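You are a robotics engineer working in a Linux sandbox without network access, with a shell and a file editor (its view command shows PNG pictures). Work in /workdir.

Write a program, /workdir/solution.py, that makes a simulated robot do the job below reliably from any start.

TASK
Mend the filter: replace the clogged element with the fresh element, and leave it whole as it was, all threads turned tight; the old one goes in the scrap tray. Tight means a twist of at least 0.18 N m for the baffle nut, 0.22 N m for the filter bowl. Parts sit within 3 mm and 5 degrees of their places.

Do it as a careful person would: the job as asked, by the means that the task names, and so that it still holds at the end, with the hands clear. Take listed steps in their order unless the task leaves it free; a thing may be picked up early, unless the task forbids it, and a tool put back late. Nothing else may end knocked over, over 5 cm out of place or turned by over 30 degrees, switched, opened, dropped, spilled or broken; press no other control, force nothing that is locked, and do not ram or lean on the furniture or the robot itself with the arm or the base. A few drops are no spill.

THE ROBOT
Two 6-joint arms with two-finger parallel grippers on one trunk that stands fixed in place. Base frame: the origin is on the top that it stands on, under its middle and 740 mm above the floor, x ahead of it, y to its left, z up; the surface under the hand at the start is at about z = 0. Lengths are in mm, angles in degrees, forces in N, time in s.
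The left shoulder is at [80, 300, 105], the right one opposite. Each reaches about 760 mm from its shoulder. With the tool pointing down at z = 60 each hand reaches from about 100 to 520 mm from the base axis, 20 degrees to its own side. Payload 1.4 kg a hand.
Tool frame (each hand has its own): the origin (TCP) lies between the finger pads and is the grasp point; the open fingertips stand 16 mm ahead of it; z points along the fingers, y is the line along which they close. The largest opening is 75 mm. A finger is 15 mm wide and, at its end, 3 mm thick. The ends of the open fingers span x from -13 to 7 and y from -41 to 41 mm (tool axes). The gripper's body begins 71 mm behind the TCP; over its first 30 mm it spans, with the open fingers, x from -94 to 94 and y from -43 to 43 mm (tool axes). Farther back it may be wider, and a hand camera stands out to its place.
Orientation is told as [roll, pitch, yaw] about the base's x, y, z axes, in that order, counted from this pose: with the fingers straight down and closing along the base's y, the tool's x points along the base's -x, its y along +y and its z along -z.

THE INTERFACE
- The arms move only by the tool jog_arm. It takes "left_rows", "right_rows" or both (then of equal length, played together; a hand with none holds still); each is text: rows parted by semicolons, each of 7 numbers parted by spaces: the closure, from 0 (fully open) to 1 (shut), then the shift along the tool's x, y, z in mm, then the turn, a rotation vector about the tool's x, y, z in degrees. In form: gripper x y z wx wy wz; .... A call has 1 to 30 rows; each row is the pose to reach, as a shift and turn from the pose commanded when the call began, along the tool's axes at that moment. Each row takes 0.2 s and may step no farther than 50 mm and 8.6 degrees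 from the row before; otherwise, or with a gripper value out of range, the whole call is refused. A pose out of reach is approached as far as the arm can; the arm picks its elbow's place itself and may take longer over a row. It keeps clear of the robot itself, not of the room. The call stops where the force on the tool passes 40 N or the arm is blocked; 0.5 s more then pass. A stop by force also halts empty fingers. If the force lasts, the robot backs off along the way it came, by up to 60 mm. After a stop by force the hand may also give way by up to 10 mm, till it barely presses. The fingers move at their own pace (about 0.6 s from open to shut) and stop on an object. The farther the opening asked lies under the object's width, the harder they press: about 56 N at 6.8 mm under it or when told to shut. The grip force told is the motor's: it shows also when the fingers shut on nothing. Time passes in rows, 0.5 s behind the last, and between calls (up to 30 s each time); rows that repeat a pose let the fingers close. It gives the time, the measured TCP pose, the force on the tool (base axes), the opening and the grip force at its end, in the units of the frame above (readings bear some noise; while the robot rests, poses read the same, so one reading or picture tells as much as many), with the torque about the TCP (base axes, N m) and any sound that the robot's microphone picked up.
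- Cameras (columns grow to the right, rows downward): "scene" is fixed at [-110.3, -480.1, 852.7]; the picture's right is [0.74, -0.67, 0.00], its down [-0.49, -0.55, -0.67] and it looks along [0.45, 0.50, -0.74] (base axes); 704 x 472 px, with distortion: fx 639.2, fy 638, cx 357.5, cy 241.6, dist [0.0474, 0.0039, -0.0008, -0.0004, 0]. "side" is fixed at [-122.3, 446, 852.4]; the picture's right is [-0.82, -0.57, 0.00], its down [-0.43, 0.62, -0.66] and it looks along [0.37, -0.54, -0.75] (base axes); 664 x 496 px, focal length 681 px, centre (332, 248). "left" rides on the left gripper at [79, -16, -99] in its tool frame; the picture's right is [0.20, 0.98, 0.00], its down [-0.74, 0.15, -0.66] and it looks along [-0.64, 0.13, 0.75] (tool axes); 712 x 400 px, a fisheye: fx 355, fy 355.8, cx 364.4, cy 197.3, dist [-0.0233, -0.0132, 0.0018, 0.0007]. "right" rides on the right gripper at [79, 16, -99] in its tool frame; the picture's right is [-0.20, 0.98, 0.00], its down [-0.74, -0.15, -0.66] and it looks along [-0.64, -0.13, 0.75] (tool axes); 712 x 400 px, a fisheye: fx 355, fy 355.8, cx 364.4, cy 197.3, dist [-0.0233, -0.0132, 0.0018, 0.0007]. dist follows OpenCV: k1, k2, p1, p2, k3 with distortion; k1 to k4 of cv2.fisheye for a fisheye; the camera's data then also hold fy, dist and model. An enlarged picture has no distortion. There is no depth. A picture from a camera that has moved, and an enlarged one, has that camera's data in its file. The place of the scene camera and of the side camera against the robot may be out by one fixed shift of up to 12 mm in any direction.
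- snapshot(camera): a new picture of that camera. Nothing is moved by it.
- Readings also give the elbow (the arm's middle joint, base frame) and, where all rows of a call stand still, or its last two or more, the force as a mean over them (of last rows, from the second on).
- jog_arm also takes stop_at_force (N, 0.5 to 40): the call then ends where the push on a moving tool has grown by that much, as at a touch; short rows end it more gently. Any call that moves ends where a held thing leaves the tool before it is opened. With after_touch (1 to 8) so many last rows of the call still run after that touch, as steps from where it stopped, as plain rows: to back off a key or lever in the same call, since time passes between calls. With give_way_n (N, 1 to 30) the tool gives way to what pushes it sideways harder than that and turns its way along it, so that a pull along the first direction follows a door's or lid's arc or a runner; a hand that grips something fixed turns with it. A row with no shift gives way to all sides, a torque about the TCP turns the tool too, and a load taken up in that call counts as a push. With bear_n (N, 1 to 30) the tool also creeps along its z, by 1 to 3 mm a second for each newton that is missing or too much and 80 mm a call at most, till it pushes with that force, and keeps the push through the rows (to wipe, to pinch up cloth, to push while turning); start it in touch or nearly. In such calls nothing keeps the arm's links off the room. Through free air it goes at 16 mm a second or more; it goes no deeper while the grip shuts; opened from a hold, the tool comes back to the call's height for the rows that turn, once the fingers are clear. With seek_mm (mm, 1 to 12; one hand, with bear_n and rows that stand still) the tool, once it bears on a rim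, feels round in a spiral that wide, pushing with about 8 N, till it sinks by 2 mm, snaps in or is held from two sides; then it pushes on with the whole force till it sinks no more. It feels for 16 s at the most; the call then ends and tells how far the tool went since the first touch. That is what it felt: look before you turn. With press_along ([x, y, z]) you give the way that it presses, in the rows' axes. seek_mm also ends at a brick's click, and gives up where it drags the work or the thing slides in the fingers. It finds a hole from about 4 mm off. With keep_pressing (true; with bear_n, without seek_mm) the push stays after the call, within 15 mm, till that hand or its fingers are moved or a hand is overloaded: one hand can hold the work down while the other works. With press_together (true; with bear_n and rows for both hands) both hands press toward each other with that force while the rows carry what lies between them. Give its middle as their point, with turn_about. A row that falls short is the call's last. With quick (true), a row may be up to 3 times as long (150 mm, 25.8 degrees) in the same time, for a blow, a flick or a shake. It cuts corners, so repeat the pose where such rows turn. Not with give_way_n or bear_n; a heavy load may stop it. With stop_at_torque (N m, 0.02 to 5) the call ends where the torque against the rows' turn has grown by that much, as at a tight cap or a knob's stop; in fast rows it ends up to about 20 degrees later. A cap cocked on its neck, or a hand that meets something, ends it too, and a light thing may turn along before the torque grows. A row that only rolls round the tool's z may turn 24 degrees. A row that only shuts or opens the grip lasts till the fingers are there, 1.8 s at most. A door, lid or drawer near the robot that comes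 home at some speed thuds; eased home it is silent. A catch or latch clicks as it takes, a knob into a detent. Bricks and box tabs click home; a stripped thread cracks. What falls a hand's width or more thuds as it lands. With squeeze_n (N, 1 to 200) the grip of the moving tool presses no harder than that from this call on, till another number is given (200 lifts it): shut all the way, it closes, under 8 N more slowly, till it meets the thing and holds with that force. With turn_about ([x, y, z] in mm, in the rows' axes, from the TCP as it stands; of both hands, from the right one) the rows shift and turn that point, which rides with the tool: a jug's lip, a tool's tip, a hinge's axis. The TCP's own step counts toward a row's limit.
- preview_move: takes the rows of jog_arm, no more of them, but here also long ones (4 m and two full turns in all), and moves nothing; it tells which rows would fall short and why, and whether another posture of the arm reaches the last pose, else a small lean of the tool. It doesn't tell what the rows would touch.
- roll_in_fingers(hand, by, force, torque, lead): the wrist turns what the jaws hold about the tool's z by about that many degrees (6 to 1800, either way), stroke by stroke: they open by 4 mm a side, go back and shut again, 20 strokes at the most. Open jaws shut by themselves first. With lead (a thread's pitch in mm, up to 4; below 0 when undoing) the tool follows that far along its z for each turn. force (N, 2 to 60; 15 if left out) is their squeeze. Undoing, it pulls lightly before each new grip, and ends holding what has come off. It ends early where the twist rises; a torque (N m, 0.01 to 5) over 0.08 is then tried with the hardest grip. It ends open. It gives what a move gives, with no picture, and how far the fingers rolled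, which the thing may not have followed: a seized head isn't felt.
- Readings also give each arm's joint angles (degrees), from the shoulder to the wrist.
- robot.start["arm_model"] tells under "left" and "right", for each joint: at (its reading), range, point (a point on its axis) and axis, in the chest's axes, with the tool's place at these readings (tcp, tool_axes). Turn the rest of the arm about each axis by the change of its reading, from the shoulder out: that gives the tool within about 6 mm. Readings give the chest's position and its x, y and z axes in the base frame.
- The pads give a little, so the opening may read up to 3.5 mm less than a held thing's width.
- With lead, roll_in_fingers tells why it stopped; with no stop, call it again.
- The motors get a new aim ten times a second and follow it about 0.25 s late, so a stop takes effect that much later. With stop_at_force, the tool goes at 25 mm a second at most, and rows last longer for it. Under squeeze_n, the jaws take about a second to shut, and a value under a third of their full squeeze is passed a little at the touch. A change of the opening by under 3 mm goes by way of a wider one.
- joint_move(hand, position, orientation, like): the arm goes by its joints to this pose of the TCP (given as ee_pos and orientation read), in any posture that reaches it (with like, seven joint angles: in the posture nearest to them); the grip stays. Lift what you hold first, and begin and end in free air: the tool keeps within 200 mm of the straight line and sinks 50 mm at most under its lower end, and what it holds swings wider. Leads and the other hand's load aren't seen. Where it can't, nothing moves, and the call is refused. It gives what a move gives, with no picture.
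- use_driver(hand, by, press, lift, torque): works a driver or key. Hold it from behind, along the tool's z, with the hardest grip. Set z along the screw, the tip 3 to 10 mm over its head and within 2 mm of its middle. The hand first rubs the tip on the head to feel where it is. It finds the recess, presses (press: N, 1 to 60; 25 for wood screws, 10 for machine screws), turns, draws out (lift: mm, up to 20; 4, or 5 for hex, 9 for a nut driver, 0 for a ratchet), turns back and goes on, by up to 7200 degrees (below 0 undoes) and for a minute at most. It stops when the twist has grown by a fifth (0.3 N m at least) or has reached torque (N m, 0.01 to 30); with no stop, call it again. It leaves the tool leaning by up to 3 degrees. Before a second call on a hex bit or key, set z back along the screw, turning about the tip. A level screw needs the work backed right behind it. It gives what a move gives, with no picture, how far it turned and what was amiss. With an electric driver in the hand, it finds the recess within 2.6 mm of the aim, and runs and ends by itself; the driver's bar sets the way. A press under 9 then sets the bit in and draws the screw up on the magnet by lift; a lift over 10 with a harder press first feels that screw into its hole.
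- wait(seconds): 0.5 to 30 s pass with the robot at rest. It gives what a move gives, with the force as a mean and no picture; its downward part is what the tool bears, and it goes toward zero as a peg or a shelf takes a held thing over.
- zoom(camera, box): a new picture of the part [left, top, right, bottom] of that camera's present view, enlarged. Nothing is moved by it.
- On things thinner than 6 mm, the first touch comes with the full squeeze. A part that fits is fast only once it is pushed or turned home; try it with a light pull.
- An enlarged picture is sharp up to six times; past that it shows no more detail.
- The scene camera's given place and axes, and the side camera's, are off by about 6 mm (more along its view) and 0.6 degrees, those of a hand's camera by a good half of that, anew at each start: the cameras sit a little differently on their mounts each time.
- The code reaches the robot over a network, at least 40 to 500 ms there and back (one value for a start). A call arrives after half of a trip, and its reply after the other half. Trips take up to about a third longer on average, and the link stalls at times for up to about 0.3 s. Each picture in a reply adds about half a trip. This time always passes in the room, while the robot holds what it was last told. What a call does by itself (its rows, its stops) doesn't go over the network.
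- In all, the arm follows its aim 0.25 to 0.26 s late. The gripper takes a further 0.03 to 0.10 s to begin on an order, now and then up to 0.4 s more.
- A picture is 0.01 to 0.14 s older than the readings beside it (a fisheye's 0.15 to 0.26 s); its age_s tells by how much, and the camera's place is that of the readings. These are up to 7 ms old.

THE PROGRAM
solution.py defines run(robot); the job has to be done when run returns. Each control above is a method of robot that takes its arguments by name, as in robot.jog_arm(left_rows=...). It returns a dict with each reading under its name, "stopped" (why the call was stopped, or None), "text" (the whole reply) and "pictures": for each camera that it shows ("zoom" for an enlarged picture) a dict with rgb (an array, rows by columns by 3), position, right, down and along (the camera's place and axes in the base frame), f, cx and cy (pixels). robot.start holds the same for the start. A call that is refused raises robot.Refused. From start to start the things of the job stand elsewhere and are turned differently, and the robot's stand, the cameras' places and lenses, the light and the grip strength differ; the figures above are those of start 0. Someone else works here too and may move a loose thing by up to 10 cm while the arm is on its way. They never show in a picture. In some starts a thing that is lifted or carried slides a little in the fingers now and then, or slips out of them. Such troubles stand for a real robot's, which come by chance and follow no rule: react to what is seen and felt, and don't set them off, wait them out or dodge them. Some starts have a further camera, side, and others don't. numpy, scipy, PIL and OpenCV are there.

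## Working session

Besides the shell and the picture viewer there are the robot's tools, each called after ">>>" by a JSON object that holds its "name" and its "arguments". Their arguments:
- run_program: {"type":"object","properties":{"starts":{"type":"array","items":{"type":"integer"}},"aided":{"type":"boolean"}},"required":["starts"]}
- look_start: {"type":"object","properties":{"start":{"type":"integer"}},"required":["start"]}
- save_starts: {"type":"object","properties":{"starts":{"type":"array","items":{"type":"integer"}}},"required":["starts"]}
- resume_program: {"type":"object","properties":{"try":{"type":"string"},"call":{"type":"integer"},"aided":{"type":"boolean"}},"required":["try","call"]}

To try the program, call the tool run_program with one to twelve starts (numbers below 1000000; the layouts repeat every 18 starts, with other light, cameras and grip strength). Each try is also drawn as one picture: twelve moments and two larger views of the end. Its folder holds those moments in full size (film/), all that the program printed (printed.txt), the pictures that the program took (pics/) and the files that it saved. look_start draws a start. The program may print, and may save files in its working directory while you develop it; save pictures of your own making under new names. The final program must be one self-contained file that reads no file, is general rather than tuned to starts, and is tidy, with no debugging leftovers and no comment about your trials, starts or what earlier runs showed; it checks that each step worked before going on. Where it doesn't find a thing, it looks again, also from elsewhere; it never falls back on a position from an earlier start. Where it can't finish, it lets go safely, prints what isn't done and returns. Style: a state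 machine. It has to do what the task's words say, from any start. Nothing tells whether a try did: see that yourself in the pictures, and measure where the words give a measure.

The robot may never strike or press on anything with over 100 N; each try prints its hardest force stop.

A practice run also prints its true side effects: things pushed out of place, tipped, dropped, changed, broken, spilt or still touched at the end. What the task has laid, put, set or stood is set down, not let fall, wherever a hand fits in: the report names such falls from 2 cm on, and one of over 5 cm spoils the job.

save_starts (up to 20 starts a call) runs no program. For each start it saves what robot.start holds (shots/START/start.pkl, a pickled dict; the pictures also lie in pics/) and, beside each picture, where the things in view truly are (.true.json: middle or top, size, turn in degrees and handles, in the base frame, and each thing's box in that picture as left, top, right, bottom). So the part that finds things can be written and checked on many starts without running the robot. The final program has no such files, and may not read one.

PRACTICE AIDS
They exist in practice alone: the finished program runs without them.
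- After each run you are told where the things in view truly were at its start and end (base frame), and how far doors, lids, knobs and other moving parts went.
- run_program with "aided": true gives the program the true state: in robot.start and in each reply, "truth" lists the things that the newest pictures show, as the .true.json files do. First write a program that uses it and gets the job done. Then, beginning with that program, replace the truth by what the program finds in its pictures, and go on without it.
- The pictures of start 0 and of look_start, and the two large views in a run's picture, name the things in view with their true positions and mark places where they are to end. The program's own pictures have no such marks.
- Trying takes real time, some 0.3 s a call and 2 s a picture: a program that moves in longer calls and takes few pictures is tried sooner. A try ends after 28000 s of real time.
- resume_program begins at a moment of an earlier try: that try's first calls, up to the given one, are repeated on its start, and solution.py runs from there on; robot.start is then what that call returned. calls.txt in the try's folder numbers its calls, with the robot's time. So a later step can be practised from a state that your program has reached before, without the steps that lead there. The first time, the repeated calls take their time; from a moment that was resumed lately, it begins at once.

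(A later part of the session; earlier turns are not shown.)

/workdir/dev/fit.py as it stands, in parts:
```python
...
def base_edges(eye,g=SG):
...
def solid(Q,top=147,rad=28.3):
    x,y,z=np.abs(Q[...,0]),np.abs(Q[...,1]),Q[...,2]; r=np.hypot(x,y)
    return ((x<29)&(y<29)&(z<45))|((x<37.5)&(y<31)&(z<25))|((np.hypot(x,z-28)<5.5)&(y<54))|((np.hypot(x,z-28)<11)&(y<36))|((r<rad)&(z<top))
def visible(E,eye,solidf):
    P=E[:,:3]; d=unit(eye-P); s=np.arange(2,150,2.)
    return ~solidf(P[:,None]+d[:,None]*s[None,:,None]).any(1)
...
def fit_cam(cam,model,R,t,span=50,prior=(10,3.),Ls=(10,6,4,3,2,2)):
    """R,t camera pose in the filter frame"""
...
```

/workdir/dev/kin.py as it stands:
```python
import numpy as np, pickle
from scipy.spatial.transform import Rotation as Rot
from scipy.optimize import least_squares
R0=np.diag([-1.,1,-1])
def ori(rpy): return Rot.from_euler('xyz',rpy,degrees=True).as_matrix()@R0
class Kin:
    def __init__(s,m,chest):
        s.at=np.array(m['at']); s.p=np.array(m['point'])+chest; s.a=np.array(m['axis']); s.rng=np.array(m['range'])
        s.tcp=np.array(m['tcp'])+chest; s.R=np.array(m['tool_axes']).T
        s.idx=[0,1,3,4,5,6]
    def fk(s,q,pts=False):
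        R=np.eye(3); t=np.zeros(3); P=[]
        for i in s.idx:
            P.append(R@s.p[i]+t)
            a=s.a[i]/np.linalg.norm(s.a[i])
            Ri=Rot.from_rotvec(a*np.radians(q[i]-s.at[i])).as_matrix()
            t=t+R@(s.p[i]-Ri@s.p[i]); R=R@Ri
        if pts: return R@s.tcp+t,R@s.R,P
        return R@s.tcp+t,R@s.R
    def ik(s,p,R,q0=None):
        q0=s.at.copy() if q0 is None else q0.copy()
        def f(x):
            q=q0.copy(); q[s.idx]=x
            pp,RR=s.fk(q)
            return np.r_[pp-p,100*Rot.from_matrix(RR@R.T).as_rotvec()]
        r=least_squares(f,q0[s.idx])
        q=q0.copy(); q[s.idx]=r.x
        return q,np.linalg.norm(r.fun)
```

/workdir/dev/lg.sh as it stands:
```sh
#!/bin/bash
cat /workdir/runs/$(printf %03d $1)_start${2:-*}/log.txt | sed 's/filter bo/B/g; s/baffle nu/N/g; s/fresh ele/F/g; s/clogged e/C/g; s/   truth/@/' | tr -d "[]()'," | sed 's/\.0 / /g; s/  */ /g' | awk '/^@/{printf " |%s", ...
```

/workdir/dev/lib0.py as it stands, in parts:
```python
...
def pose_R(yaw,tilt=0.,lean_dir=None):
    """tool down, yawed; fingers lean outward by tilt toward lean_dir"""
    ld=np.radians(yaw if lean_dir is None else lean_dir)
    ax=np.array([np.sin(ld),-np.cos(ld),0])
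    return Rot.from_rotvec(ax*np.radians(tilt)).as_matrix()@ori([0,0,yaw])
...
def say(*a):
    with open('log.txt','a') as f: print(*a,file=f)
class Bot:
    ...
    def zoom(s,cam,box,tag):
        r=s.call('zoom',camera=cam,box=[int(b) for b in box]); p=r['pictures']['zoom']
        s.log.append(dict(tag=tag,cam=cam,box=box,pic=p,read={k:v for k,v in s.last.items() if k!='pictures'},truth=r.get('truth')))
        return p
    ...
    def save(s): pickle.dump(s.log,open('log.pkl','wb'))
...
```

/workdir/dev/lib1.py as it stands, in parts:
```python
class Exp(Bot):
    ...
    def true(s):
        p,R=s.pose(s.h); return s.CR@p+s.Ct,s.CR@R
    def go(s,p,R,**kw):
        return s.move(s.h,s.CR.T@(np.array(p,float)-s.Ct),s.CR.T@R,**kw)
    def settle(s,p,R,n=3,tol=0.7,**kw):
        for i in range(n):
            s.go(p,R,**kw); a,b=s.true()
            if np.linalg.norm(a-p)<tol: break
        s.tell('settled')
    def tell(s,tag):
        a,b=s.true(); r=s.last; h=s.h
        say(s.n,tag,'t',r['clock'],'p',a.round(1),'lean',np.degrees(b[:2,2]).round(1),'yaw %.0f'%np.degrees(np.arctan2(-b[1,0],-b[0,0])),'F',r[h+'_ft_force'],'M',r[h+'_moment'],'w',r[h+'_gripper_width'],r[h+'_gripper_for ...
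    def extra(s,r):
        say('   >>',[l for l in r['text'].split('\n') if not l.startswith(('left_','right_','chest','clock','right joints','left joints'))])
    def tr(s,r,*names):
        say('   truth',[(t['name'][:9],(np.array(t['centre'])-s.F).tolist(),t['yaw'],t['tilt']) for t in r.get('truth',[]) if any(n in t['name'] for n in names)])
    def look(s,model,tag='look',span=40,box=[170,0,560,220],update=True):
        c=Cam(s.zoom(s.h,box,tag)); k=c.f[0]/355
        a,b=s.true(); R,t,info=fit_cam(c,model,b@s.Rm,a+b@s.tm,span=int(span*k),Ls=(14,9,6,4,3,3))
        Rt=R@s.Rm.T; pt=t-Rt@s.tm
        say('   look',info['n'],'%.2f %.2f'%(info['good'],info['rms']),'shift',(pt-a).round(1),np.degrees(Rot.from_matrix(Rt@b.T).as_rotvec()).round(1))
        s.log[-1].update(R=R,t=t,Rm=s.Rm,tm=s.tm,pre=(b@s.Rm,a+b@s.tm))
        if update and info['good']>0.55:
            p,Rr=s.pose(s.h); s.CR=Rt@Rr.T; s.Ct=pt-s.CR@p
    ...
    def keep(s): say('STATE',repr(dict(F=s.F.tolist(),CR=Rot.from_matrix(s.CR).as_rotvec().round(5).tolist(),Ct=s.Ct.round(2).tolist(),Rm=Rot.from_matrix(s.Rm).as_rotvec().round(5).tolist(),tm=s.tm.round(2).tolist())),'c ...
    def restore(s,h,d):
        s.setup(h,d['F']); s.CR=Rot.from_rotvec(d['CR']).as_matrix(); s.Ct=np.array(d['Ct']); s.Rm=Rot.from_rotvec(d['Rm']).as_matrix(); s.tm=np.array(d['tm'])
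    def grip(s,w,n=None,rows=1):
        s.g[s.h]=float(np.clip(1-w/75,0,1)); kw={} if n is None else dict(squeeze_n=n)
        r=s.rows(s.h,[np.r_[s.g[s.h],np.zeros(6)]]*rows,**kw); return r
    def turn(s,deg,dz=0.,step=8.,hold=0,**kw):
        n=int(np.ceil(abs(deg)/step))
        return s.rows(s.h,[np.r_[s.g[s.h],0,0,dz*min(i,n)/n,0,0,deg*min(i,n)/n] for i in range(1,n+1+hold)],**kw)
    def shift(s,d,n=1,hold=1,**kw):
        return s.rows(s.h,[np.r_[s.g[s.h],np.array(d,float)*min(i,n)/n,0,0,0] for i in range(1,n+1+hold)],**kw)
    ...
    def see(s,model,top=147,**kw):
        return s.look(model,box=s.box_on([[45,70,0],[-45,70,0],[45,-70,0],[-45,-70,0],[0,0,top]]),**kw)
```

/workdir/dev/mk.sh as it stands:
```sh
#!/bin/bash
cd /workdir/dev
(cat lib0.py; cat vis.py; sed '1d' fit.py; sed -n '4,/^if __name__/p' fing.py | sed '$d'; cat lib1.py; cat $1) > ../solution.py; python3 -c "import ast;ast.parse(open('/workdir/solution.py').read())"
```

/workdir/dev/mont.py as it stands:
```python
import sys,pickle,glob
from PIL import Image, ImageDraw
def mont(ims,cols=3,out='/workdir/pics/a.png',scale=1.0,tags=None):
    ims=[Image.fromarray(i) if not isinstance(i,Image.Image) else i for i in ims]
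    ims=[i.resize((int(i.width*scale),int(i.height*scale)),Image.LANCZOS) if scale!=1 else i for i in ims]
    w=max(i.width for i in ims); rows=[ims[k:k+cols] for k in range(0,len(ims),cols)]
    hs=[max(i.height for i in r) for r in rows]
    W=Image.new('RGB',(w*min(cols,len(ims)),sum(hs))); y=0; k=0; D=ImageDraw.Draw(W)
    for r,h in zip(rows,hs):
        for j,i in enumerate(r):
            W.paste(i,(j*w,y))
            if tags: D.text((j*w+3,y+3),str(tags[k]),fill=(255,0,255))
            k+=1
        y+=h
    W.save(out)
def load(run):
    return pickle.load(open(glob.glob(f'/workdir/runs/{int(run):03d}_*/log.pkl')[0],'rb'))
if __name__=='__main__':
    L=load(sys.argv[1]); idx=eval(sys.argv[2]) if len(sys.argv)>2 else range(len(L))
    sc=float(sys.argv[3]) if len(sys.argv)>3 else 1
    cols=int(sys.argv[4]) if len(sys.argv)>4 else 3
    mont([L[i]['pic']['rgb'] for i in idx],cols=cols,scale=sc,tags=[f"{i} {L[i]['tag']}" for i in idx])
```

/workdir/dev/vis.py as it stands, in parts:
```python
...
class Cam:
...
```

View /workdir/pics/a.png

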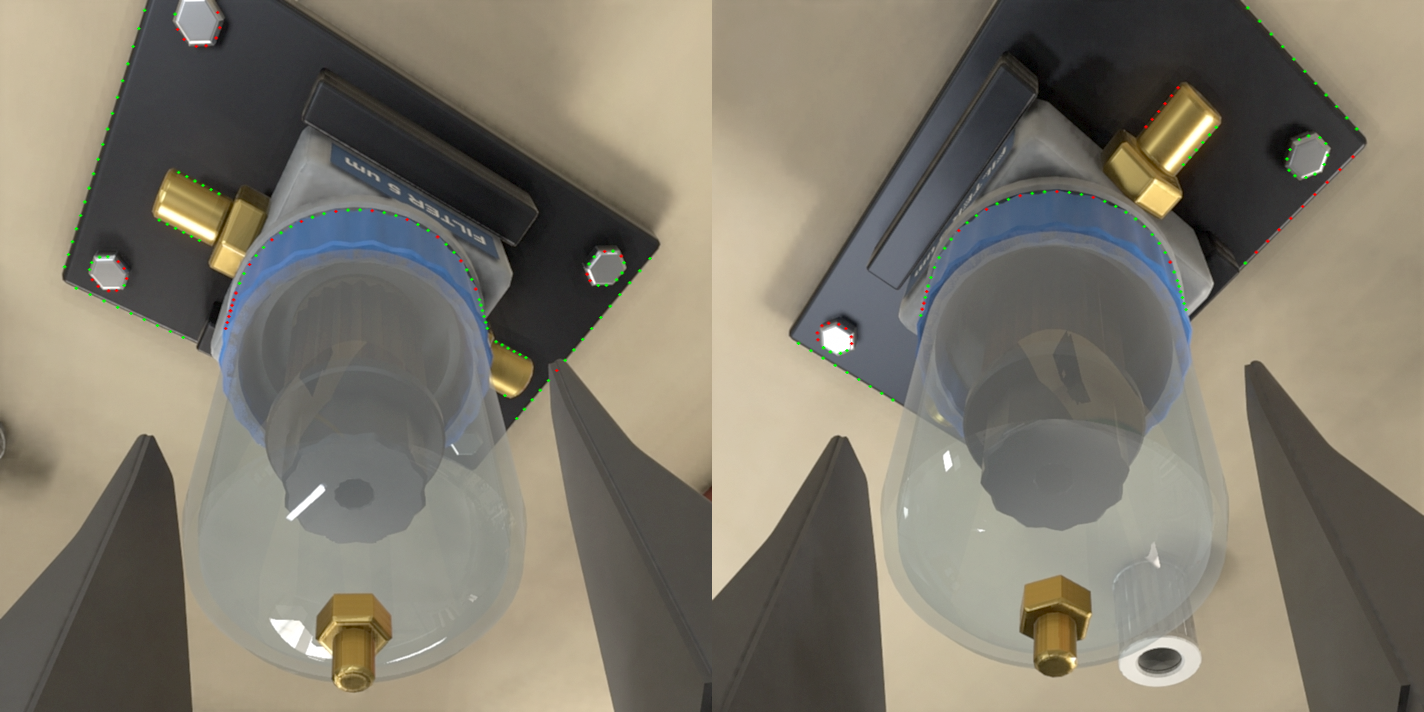

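```bash
cd /workdir/dev; cat > t11.py <<'EOF'
from fing import *
from kin import Kin
for s in (1,10):
    L=pickle.load(open(f'/workdir/runs/009_start{s}/log.pkl','rb'))
    d=pickle.load(open(f'/workdir/shots/{s}/start.pkl','rb')); k=Kin(d['arm_model']['right'],np.array([0,0,105.]))
    F=np.array({1:[280,-110,0],10:[230,-10,0]}[s]); data=[]
    for l in L[1:]:
        c=Cam(l['pic']); R,t,info=fit_cam(c,whole,l['R'],l['t'],span=0,Ls=(4,3,3),prior=(30,10)); data.append((l['read'],R,t+F,info['H'],l['tag']))
    Rm,tm=L[1]['Rm'],L[1]['tm']
    for mode in ('joint','joint+mount'):
        def res(x,raw=False):
            r=[];raws=[]
            for read,R,t,H,tag in data:
                q=np.array(read['right_joint angles']); p0,R0=k.fk(q); q[k.idx]+=x[:6]; p,Rt=k.fk(q)
                Rc=Rt@Rot.from_rotvec(np.radians(x[12:15])).as_matrix()@Rm; tc=p+Rt@(tm+x[9:12])+x[6:9]
                e=np.r_[tc-t,np.degrees(Rot.from_matrix(Rc@R.T).as_rotvec())]
                C=np.linalg.inv(H)*2+np.diag([.3]*3+[.1]*3)**2
                r+=list(np.linalg.solve(np.linalg.cholesky(C),e))
                P=np.array([F[0],F[1],100]); raws.append(np.r_[tc+Rc@R.T@(P-t)-P,e[3:]])
            if raw: return np.array(raws)
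            return np.r_[r,x[:6]/2,x[6:9]/5,x[9:12]/(3 if 'mount' in mode else .01),x[12:]/.4]
        r=least_squares(res,np.zeros(15)); print(s,mode,'cost %.0f'%r.cost,'dq',r.x[:6].round(2),'base',r.x[6:9].round(1),'mount corr',r.x[9:12].round(2),r.x[12:].round(2))
        print(' resid sd',res(r.x,True).std(0).round(2))
    if s==1:
        for e,dd in zip(res(r.x,True).round(1),data): print(dd[4].ljust(14),e)
EOF
python3 t11.py
```

```text
1 joint cost 75 dq [-1.1   0.09 -0.51 -2.49 -0.94 -0.68] base [-15.2   2.1  -1.7] mount corr [-0. -0. -0.] [ 0.02 -0.17 -0.33]
 resid sd [0.57 0.46 0.53 0.12 0.22 0.13]
1 joint+mount cost 67 dq [-1.01 -0.22  0.02 -2.78 -0.92 -0.87] base [-14.4   2.3  -3.7] mount corr [-0.79  0.43 -2.92] [-0.01 -0.07 -0.06]
 resid sd [0.5  0.45 0.54 0.09 0.22 0.13]
look           [-0.1  0.1 -0.7 -0.   0.   0. ]
-50 180 5 0    [-0.5 -0.  -0.3 -0.1  0.   0.1]
-50 180 5 -80  [ 0.2 -0.8 -0.8 -0.   0.1 -0.1]
-50 180 5 0    [-0.5  0.4  0.4 -0.  -0.   0. ]
-50 180 5 80   [0.5 0.1 0.8 0.1 0.  0. ]
-20 175 5 -40  [ 0.3 -0.6 -0.5 -0.   0.  -0.2]
0 170 6 0      [ 0.1  0.3 -0.1  0.1 -0.2  0. ]
0 140 0 0      [ 0.3 -0.5  0.1  0.  -0.1 -0. ]
0 105 0 0      [ 0.5 -0.1  0.2  0.1 -0.1 -0.1]
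0 105 0 -40    [ 0.3 -0.4 -0.6  0.  -0.1 -0.1]
0 105 0 -80    [-0.   0.2 -0.5  0.2  0.7 -0.3]
0 105 0 -40    [-0.7  0.9 -0.3  0.1 -0.   0.2]
0 105 0 0      [-0.9  1.   0.2  0.1 -0.   0.1]
0 105 0 40     [-0.4  0.2  0.5 -0.1  0.1  0.1]
0 105 0 80     [-0.   0.4  0.8  0.1 -0.1  0.2]
0 105 0 40     [ 1.  -0.2 -0.5  0.2  0.4 -0.1]
0 105 0 0      [-0.4 -0.2 -0.   0.   0.  -0.2]
0 140 0 0      [-0.7  0.2  0.3  0.1  0.1  0.1]
0 140 0 -60    [ 0.7 -0.6 -0.4  0.1  0.5 -0.2]
0 140 0 60     [ 0.1  0.1  1.1  0.3 -0.1  0.1]
10 joint cost 75 dq [-0.74  0.05 -0.36  2.07 -0.53 -2.26] base [ 3.1  0.9 -4.8] mount corr [-0. -0. -0.] [-0.07 -0.23 -0.19]
 resid sd [0.64 0.47 0.58 0.15 0.1  0.15]
10 joint+mount cost 73 dq [-0.75  0.02 -0.04  1.78 -0.53 -2.36] base [ 3.1  1.  -7.6] mount corr [-0.07  0.2  -4.  ] [-0.07 -0.22 -0.1 ]
 resid sd [0.62 0.44 0.58 0.15 0.1  0.15]
```

```bash
cd /workdir/dev
cat > e8.py <<'EOF'
ST=dict(F=[280,-110,0],CR=[0.03882,-0.03871,0.0008],Ct=[-277.95,120.31,-5.85],Rm=[-0.51448,-0.63147,1.69337],tm=[81.36,18.44,-102.74])
def run(robot):
    b=Exp(robot); b.restore('right',ST); b.g['right']=1
    try:
        for i in range(6):
            r=b.turn(-4,hold=2); b.tell('t'); b.tr(r,'bowl')
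        r=b.turn(24,hold=2); b.tell('t'); b.tr(r,'bowl')
        r=b.shift([0,0,-8]); b.tell('pull'); b.tr(r,'bowl')
        r=b.turn(-40,hold=2,stop_at_torque=0.3); b.tell('t'); b.tr(r,'bowl')
    finally: b.save()
EOF
./mk.sh e8.py; sed -n 64,71p ../runs/008_start1/calls.txt | cut -c1-100
```

```text
64 119.3 s jog_arm
65 120.3 s jog_arm
66 121.3 s jog_arm
67 122.3 s jog_arm
68 126.8 s jog_arm
69 128.6 s jog_arm
70 133.0 s jog_arm
```

>>> {"name": "resume_program", "arguments": {"try": "008_start1", "call": 69, "aided": true}}

```text
start 1: the program ran to its end; ended at 140 s after 9 calls; force stops 0; side effects: filter bowl is still touched; picture: runs/010_start1/film.png
truly, at the start (base frame, mm): fresh element middle [399.0, -196.0, 20.0], turned -103.0 degrees; baffle nut middle [280.0, -110.0, 99.0], turned -90.0 degrees; filter bowl middle [280.0, -110.0, 99.0], turned -90.0 degrees; clogged element middle [280.0, -110.0, 70.0], turned -90.0 degrees; scrap tray top [290.0, 110.0, 4.0], turned -90.0 degrees; scrap tray middle [290.0, 110.0, 13.0], turned -90.0 degrees; leaflet middle [621.0, -136.0, 133.0], turned -86.0 degrees
truly, at the end (base frame, mm): fresh element middle [399.0, -196.0, 20.0], turned -103.0 degrees; baffle nut middle [280.0, -110.0, 99.0], turned -90.0 degrees; filter bowl middle [283.0, -110.0, 111.0], turned -22.0 degrees; clogged element middle [280.0, -110.0, 70.0], turned -90.0 degrees; scrap tray top [290.0, 110.0, 4.0], turned -90.0 degrees; scrap tray middle [290.0, 110.0, 13.0], turned -90.0 degrees; leaflet middle [621.0, -136.0, 133.0], turned -86.0 degrees
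```

```bash
cd /workdir/dev; ls ../runs | tail -1; ./lg.sh 10
```

```text
010_start1

1 t t 129.4 p -0.1 0.5 104.1 lean -0.2 0.2 yaw -36 F -0.2 0.3 0.8 M -0.01 -0.01 0.05 w 54.9 22.8 q4 74 q6 67  | B 0 0 105 -58 0
2 t t 130.6 p -0.5 0.7 104.1 lean -0.3 0.2 yaw -32 F -0.4 -0.3 0.4 M 0.01 -0.01 -0.01 w 54.9 23 q4 74 q6 64  | B 0 0 105 -54 0
3 t t 131.7 p -0.3 0.5 104.3 lean -0.4 0.3 yaw -28 F -1.4 -1.9 -0.8 M 0.02 0 0.03 w 54.9 22.3 q4 75 q6 60  | B 0 0 105 -50 0
4 t t 132.9 p -0. 0.5 104.5 lean -0.5 0.3 yaw -24 F 0.2 0.2 1 M -0.04 0 -0.04 w 54.9 23 q4 75 q6 56  | B 1 0 105 -46 0
5 t t 134.1 p -0.7 0.4 104.6 lean -0.4 0.3 yaw -20 F -0.9 -1 0.1 M -0.02 0 -0.01 w 54.9 23.2 q4 75 q6 52  | B 0 0 105 -42 0
6 t t 135.3 p -0.3 0.5 104.8 lean -0.2 0.1 yaw -16 F 0.5 0.6 0.5 M 0.01 -0.01 0 w 54.9 23.1 q4 75 q6 49  | B 0 0 105 -38 0
7 t t 136.9 p -0.1 0.9 104.2 lean -0.2 0.1 yaw -39 F 0 1.4 -0.6 M 0 0.02 0 w 54.9 23.5 q4 74 q6 71  | B 0 1 105 -61 0
8 pull t 137.8 p 0.1 0.9 109.1 lean -0.2 0.1 yaw -39 F 0.4 -0.2 -1.8 M 0 -0.02 0.02 w 54.9 22.7 q4 76 q6 71  | B 0 1 110 -61 0
9 t t 139.8 p 1.4 -0.6 111.4 lean -0.1 0.1 yaw 0 F -0.2 -1 -1.4 M -0.02 -0.02 0 w 54.9 23 q4 77 q6 34  | B 3 0 111 -22 0
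```

```bash
cd /workdir/dev; cat > e8.py <<'EOF'
ST=dict(F=[280,-110,0],CR=[0.03882,-0.03871,0.0008],Ct=[-277.95,120.31,-5.85],Rm=[-0.51448,-0.63147,1.69337],tm=[81.36,18.44,-102.74])
def run(robot):
    b=Exp(robot); b.restore('right',ST); b.g['right']=1
    try:
        for i in range(5):
            r=b.turn(-32,-0.16); b.tell('t'); b.tr(r,'bowl'); b.extra(r)
    finally: b.save()
EOF
./mk.sh e8.py
```

```text
(no output)
```

>>> {"name": "resume_program", "arguments": {"try": "008_start1", "call": 69, "aided": true}}

```text
start 1: the program ran to its end; ended at 135 s after 5 calls; force stops 0; side effects: filter bowl is still touched; picture: runs/011_start1/film.png
truly, at the start (base frame, mm): fresh element middle [399.0, -196.0, 20.0], turned -103.0 degrees; baffle nut middle [280.0, -110.0, 99.0], turned -90.0 degrees; filter bowl middle [280.0, -110.0, 99.0], turned -90.0 degrees; clogged element middle [280.0, -110.0, 70.0], turned -90.0 degrees; scrap tray top [290.0, 110.0, 4.0], turned -90.0 degrees; scrap tray middle [290.0, 110.0, 13.0], turned -90.0 degrees; leaflet middle [621.0, -136.0, 133.0], turned -86.0 degrees
truly, at the end (base frame, mm): fresh element middle [399.0, -196.0, 20.0], turned -103.0 degrees; baffle nut middle [280.0, -110.0, 99.0], turned -90.0 degrees; filter bowl middle [280.0, -110.0, 105.0], turned 98.0 degrees; clogged element middle [280.0, -110.0, 70.0], turned -90.0 degrees; scrap tray top [290.0, 110.0, 4.0], turned -90.0 degrees; scrap tray middle [290.0, 110.0, 13.0], turned -90.0 degrees; leaflet middle [621.0, -136.0, 133.0], turned -86.0 degrees
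```

```bash
cd /workdir/dev; ./lg.sh 11 | grep -v ">> *$"; ls ../runs/008_start1/film; python3 -c "
from mont import *
im=Image.open('/workdir/runs/008_start1/film.png'); print(im.size)
im=im.crop((0,im.height-im.height*45//100,im.width,im.height)); im.resize((im.width*2//3,im.height*2//3)).save('/workdir/pics/a.png')"
```

```text
1 t t 129.6 p -1. 0. 105.1 lean -0.2 0.2 yaw -8 F -1.6 -1.1 0.8 M 0.02 0 -0.03 w 54.9 22.9 q4 75 q6 42  | B 0 0 105 -30 0
2 t t 131 p -1. -1.3 106.2 lean -0.1 -0. yaw 24 F -2.8 -2.4 -0.4 M 0.04 0.02 -0.03 w 54.9 22.8 q4 76 q6 14  | B 0 0 105 2 0
3 t t 132.3 p 0.5 -1.3 106.6 lean -0. -0.3 yaw 57 F 0 -0.4 0.2 M -0.05 -0.01 -0.03 w 54.9 22.9 q4 76 q6 -15  | B 0 0 105 34 0
4 t t 133.7 p 2.2 -2.4 106.8 lean 0. -0.4 yaw 88 F 2.5 3.1 2 M -0.06 -0.03 -0.04 w 54.9 23.2 q4 76 q6 -43  | B 0 0 105 66 0
5 t t 135.1 p 3.3 -2.3 106.1 lean 0.4 -0.8 yaw 120 F 3.2 2.2 0.8 M -0.04 0.03 -0.03 w 54.9 22.6 q4 75 q6 -73  | B 0 0 105 98 0
00_0s.png
01_13s.png
02_25s.png
03_31s.png
04_43s.png
05_57s.png
06_71s.png
07_85s.png
08_99s.png
09_106s.png
10_119s.png
11_133s.png
(1280, 1000)
```

View /workdir/pics/a.png

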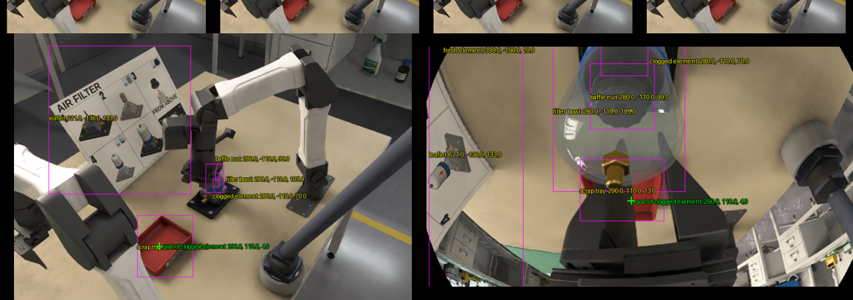

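```bash
cd /workdir/dev; cat > e8.py <<'EOF'
ST=dict(F=[280,-110,0],CR=[0.03882,-0.03871,0.0008],Ct=[-277.95,120.31,-5.85],Rm=[-0.51448,-0.63147,1.69337],tm=[81.36,18.44,-102.74])
def run(robot):
    b=Exp(robot); b.restore('right',ST); b.g['right']=1
    try:
        r=b.turn(-160,-0.8); b.tell('t'); b.tr(r,'bowl'); b.extra(r)
        for k in range(3):
            if r['stopped']: break
            b.grip(75); r=b.turn(160,0.8); b.grip(0,25); r=b.turn(-160,-0.8); b.tell('t'); b.tr(r,'bowl'); b.extra(r)
    finally: b.save()
EOF
./mk.sh e8.py
```

```text
(no output)
```

>>> {"name": "resume_program", "arguments": {"try": "008_start1", "call": 69, "aided": true}}

```text
start 1: the program ran to its end; ended at 168 s after 13 calls; force stops 0; side effects: filter bowl is still touched; picture: runs/012_start1/film.png
truly, at the start (base frame, mm): fresh element middle [399.0, -196.0, 20.0], turned -103.0 degrees; baffle nut middle [280.0, -110.0, 99.0], turned -90.0 degrees; filter bowl middle [280.0, -110.0, 99.0], turned -90.0 degrees; clogged element middle [280.0, -110.0, 70.0], turned -90.0 degrees; scrap tray top [290.0, 110.0, 4.0], turned -90.0 degrees; scrap tray middle [290.0, 110.0, 13.0], turned -90.0 degrees; leaflet middle [621.0, -136.0, 133.0], turned -86.0 degrees
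truly, at the end (base frame, mm): fresh element middle [399.0, -196.0, 20.0], turned -103.0 degrees; baffle nut middle [280.0, -110.0, 99.0], turned -90.0 degrees; filter bowl middle [280.0, -110.0, 105.0], turned -146.0 degrees; clogged element middle [280.0, -110.0, 70.0], turned -90.0 degrees; scrap tray top [290.0, 110.0, 4.0], turned -90.0 degrees; scrap tray middle [290.0, 110.0, 13.0], turned -90.0 degrees; leaflet middle [621.0, -136.0, 133.0], turned -86.0 degrees
```

```bash
cd /workdir/dev; ./lg.sh 12 | grep -v ">> *$"
```

```text
1 t t 132.9 p 3. -2.3 105.9 lean 0.4 -0.7 yaw 120 F -0.7 -0.6 0.3 M 0 -0.05 -0.05 w 54.9 22.9 q4 75 q6 -73  | B 0 0 105 98 0
5 t t 144.6 p 3.1 -1.9 106.9 lean 0.4 -0.6 yaw 120 F -0.3 -1.5 -0.4 M 0 -0.09 0 w 55 22.7 q4 75 q6 -73  | B 0 1 105 -103 1
9 t t 156.4 p 3.3 -2.3 106. lean 0.4 -0.7 yaw 120 F 2 0.1 1.2 M 0 -0.06 -0.02 w 55.1 23.2 q4 75 q6 -73  | B 0 1 105 56 1
13 t t 168.1 p 3.3 -2.2 107. lean 0.5 -0.4 yaw 120 F 4 3.4 2.5 M -0.06 -0.04 -0.06 w 54.9 22.8 q4 75 q6 -73  | B 0 0 105 -146 0
```

```bash
cd /workdir/dev; cat > e9.py <<'EOF'
ST=dict(F=[280,-110,0],CR=[0.03882,-0.03871,0.0008],Ct=[-277.95,120.31,-5.85],Rm=[-0.51448,-0.63147,1.69337],tm=[81.36,18.44,-102.74])
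def bare(eye):
    E=base_edges(eye); return E[visible(E,eye,lambda Q:solid(Q,60,27)|solid(Q,110,17.5))]
def run(robot):
    b=Exp(robot); b.restore('right',ST); b.g['right']=1; az=b.az; h='right'
    try:
        r=b.turn(80); b.tell('t'); b.tr(r,'bowl')
        p,R=b.true(); b.settle([0,0,p[2]],pose_R(az),n=1)
        for z in (125,145,170):
            r=b.go([0,0,z],pose_R(az,0 if z<160 else 1),step=8); b.tell('up'); b.tr(r,'bowl','nut')
            b.look(bare,box=[200,0,520,260],tag='lift',update=False,span=10)
        r=b.go([-40,-130,170],pose_R(10,2),step=15); b.tell('over'); b.tr(r,'bowl')
        r=b.go([-40,-130,65],pose_R(10),step=15); b.tell('low'); b.tr(r,'bowl')
        r=b.shift([0,0,25],n=12,stop_at_force=5); b.tell('down'); b.tr(r,'bowl')
        r=b.grip(75); b.tell('open'); b.tr(r,'bowl'); b.zoom(h,[200,0,520,300],'parked')
        r=b.go([-40,-130,140],pose_R(10),step=15); b.zoom(h,[200,0,520,260],'parked')
        b.go(-30*b.u+[0,0,150],pose_R(az-30),hold=2); b.see(bare,110,span=15)
        b.settle([0,0,135],pose_R(az)); b.see(bare,110,span=10)
        b.settle([0,0,112],pose_R(az-80),g=0.4); b.see(bare,110,span=10); b.settle([0,0,112],pose_R(az-80)); b.keep()
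        r=b.grip(0,25); b.tell('grip'); b.see(bare,110,span=0,update=False)
        for i in range(6):
            r=b.turn(-4,hold=2); b.tell('t'); b.tr(r,'nut')
        r=b.turn(-136,-0.5); b.tell('t'); b.tr(r,'nut')
        for i in range(30):
            z=b.true()[0][2]; r=b.shift([0,0,-8]); dz=b.true()[0][2]-z; say('pull %.1f'%dz); b.tr(r,'nut')
            if dz>2.5 or r['stopped']: break
            r=b.shift([0,0,8])
            b.grip(45); r=b.turn(160,0.); b.grip(0,25); r=b.turn(-160,-0.5); b.tr(r,'nut')
            if r['stopped']: break
        b.tell('end'); b.keep()
    finally: b.save()
EOF
./mk.sh e9.py
```

```text
(no output)
```

>>> {"name": "resume_program", "arguments": {"try": "008_start1", "call": 65, "aided": true}}

```text
start 1: the program crashed; ended at 140 s after 16 calls; force stops 0; side effects: none; picture: runs/013_start1/film.png
truly, at the start (base frame, mm): fresh element middle [399.0, -196.0, 20.0], turned -103.0 degrees; baffle nut middle [280.0, -110.0, 99.0], turned -90.0 degrees; filter bowl middle [280.0, -110.0, 99.0], turned -90.0 degrees; clogged element middle [280.0, -110.0, 70.0], turned -90.0 degrees; scrap tray top [290.0, 110.0, 4.0], turned -90.0 degrees; scrap tray middle [290.0, 110.0, 13.0], turned -90.0 degrees; leaflet middle [621.0, -136.0, 133.0], turned -86.0 degrees
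truly, at the end (base frame, mm): fresh element middle [399.0, -196.0, 20.0], turned -103.0 degrees; baffle nut middle [280.0, -110.0, 99.0], turned -90.0 degrees; filter bowl middle [250.0, -242.0, 49.0], turned -170.0 degrees; clogged element middle [280.0, -110.0, 70.0], turned -90.0 degrees; scrap tray top [290.0, 110.0, 4.0], turned -90.0 degrees; scrap tray middle [290.0, 110.0, 13.0], turned -90.0 degrees; leaflet middle [621.0, -136.0, 133.0], turned -86.0 degrees
Traceback (most recent call last):
  File "solution.py", line 283, in run
    b.go(-30*b.u+[0,0,150],pose_R(az-30),hold=2); b.see(bare,110,span=15)
                                                  ~~~~~^^^^^^^^^^^^^^^^^^
  File "solution.py", line 266, in see
    return s.look(model,box=s.box_on([[45,70,0],[-45,70,0],[45,-70,0],[-45,-70,0],[0,0,top]]),**kw)
                            ~~~~~~~~^^^^^^^^^^^^^^^^^^^^^^^^^^^^^^^^^^^^^^^^^^^^^^^^^^^^^^^^^
  File "solution.py", line 263, in box_on
    c=Cam(s.r.start['pictures'][s.h]); a,b=s.true(); uv=c.project(np.array(P,float),b@s.Rm,a+b@s.tm)
          ~~~~~~~~~~~~~~~~~~~~~^^^^^
KeyError: 'right'
```

```bash
cd /workdir/dev; ./lg.sh 13 | grep -v ">> *$"
```

```text
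1 t t 122.1 p -0. 2.1 112.9 lean 0. 0.3 yaw 41 F -0.2 -0.2 -0.5 M 0.03 0.06 0.04 w 55.2 22.8 q4 77 q6 -1  | B -1 5 111 -139 1
2 settled t 123.1 p 0.3 0.5 112.9 lean -0.1 0.1 yaw 41 F 1.6 1.9 0.9 M 0 0.02 0.03 w 55.2 22.9 q4 77 q6 -1 
3 up t 124.3 p -1.4 -0.6 123.5 lean -0.4 -0.1 yaw 41 F -0.6 -0.5 -2 M 0 0.02 0.01 w 55.2 23.2 q4 80 q6 -1  | N 0 0 99 -90 0 B -1 3 121 -140 0
 look 125 0.66 0.33 shift -1.1 1.8 -2.8 1.1 -0.2 0.1
5 up t 126.2 p 1.7 0.6 144. lean 0.2 -0. yaw 41 F -3.8 -2.4 -3.2 M 0.05 -0.04 0.02 w 55.2 23.5 q4 85 q6 -1  | N 0 0 99 -90 0 B 3 5 119 -140 1
 look 125 0.74 0.35 shift -0.1 2.2 -3.5 1.2 0.2 -0. 
7 up t 128 p 1.4 -1. 158.3 lean 0.5 0.5 yaw 41 F 3.1 3.6 3 M -0.03 -0.01 -0.05 w 55.2 23.2 q4 87 q6 -1  | N 0 0 99 -90 0 B 2 5 133 -140 1
 look 127 0.75 0.35 shift -0.1 2.9 -2.8 0.9 0.2 0.2
9 over t 131.2 p -36.7 -123.1 169. lean 2.8 0.5 yaw 12 F 0.4 0 0.4 M 0.08 0 0.01 w 55.2 22.8 q4 87 q6 7  | B -28 -120 152 -168 14
10 low t 133.4 p -42.5 -130.8 70.1 lean 0.1 -0.2 yaw 10 F 1.2 0.9 5.2 M 0.02 -0.01 -0.02 w 55.2 22.6 q4 67 q6 6  | B -39 -133 53 -170 11
11 down t 134.8 p -44.4 -132. 71. lean -0.4 -0.3 yaw 10 F -2.9 1.1 -1.6 M -0.02 -0.01 -0.05 w 55.2 22.7 q4 67 q6 6 stopped in row 4 right hand: the force on the tool changed by as much as was asked; the commanded pose now lies on the rows line as far along as the tool got | B -40 -134 54 -170 11
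12 open t 135.8 p -44.4 -132.6 70. lean -0.7 -0.3 yaw 10 F -0.8 -0.4 -0.2 M -0.03 0.03 0 w 75.2 0 q4 67 q6 6  | B -30 -132 49 -170 0
```

```bash
cd /workdir; ls; ls dev runs; wc -l dev/*.py
```

```text
dev
pics
runs
shots
solution.py
start0
dev:
e1.py
e2.py
e3.py
e4.py
e5.py
e6.py
e7.py
e8.py
e9.py
fing.py
fit.py
fits5.pkl
geo_views.pkl
kin.py
lg.sh
lib0.py
lib1.py
mk.sh
mont.py
ov.py
shape.py
t1.py
t10.py
t11.py
t2.py
t3.py
t4.py
t5.py
t6.py
t7.py
t8.py
t9.py
vis.py

runs:
002_start3
003_start3
004_start1
004_start11
004_start13
004_start2
004_start6
004_start8
005_start1
005_start11
005_start3
006_start3
007_start1
008_start1
009_start1
009_start10
010_start1
011_start1
012_start1
013_start1
   22 dev/e1.py
    7 dev/e2.py
    9 dev/e3.py
   12 dev/e4.py
   13 dev/e5.py
   20 dev/e6.py
    9 dev/e7.py
    9 dev/e8.py
   31 dev/e9.py
   56 dev/fing.py
  120 dev/fit.py
   28 dev/kin.py
   49 dev/lib0.py
   49 dev/lib1.py
   22 dev/mont.py
   22 dev/ov.py
   22 dev/shape.py
   11 dev/t1.py
    7 dev/t10.py
   25 dev/t11.py
   15 dev/t2.py
   25 dev/t3.py
   18 dev/t4.py
   32 dev/t5.py
    9 dev/t6.py
   21 dev/t7.py
    7 dev/t8.py
   16 dev/t9.py
   30 dev/vis.py
  716 total
```

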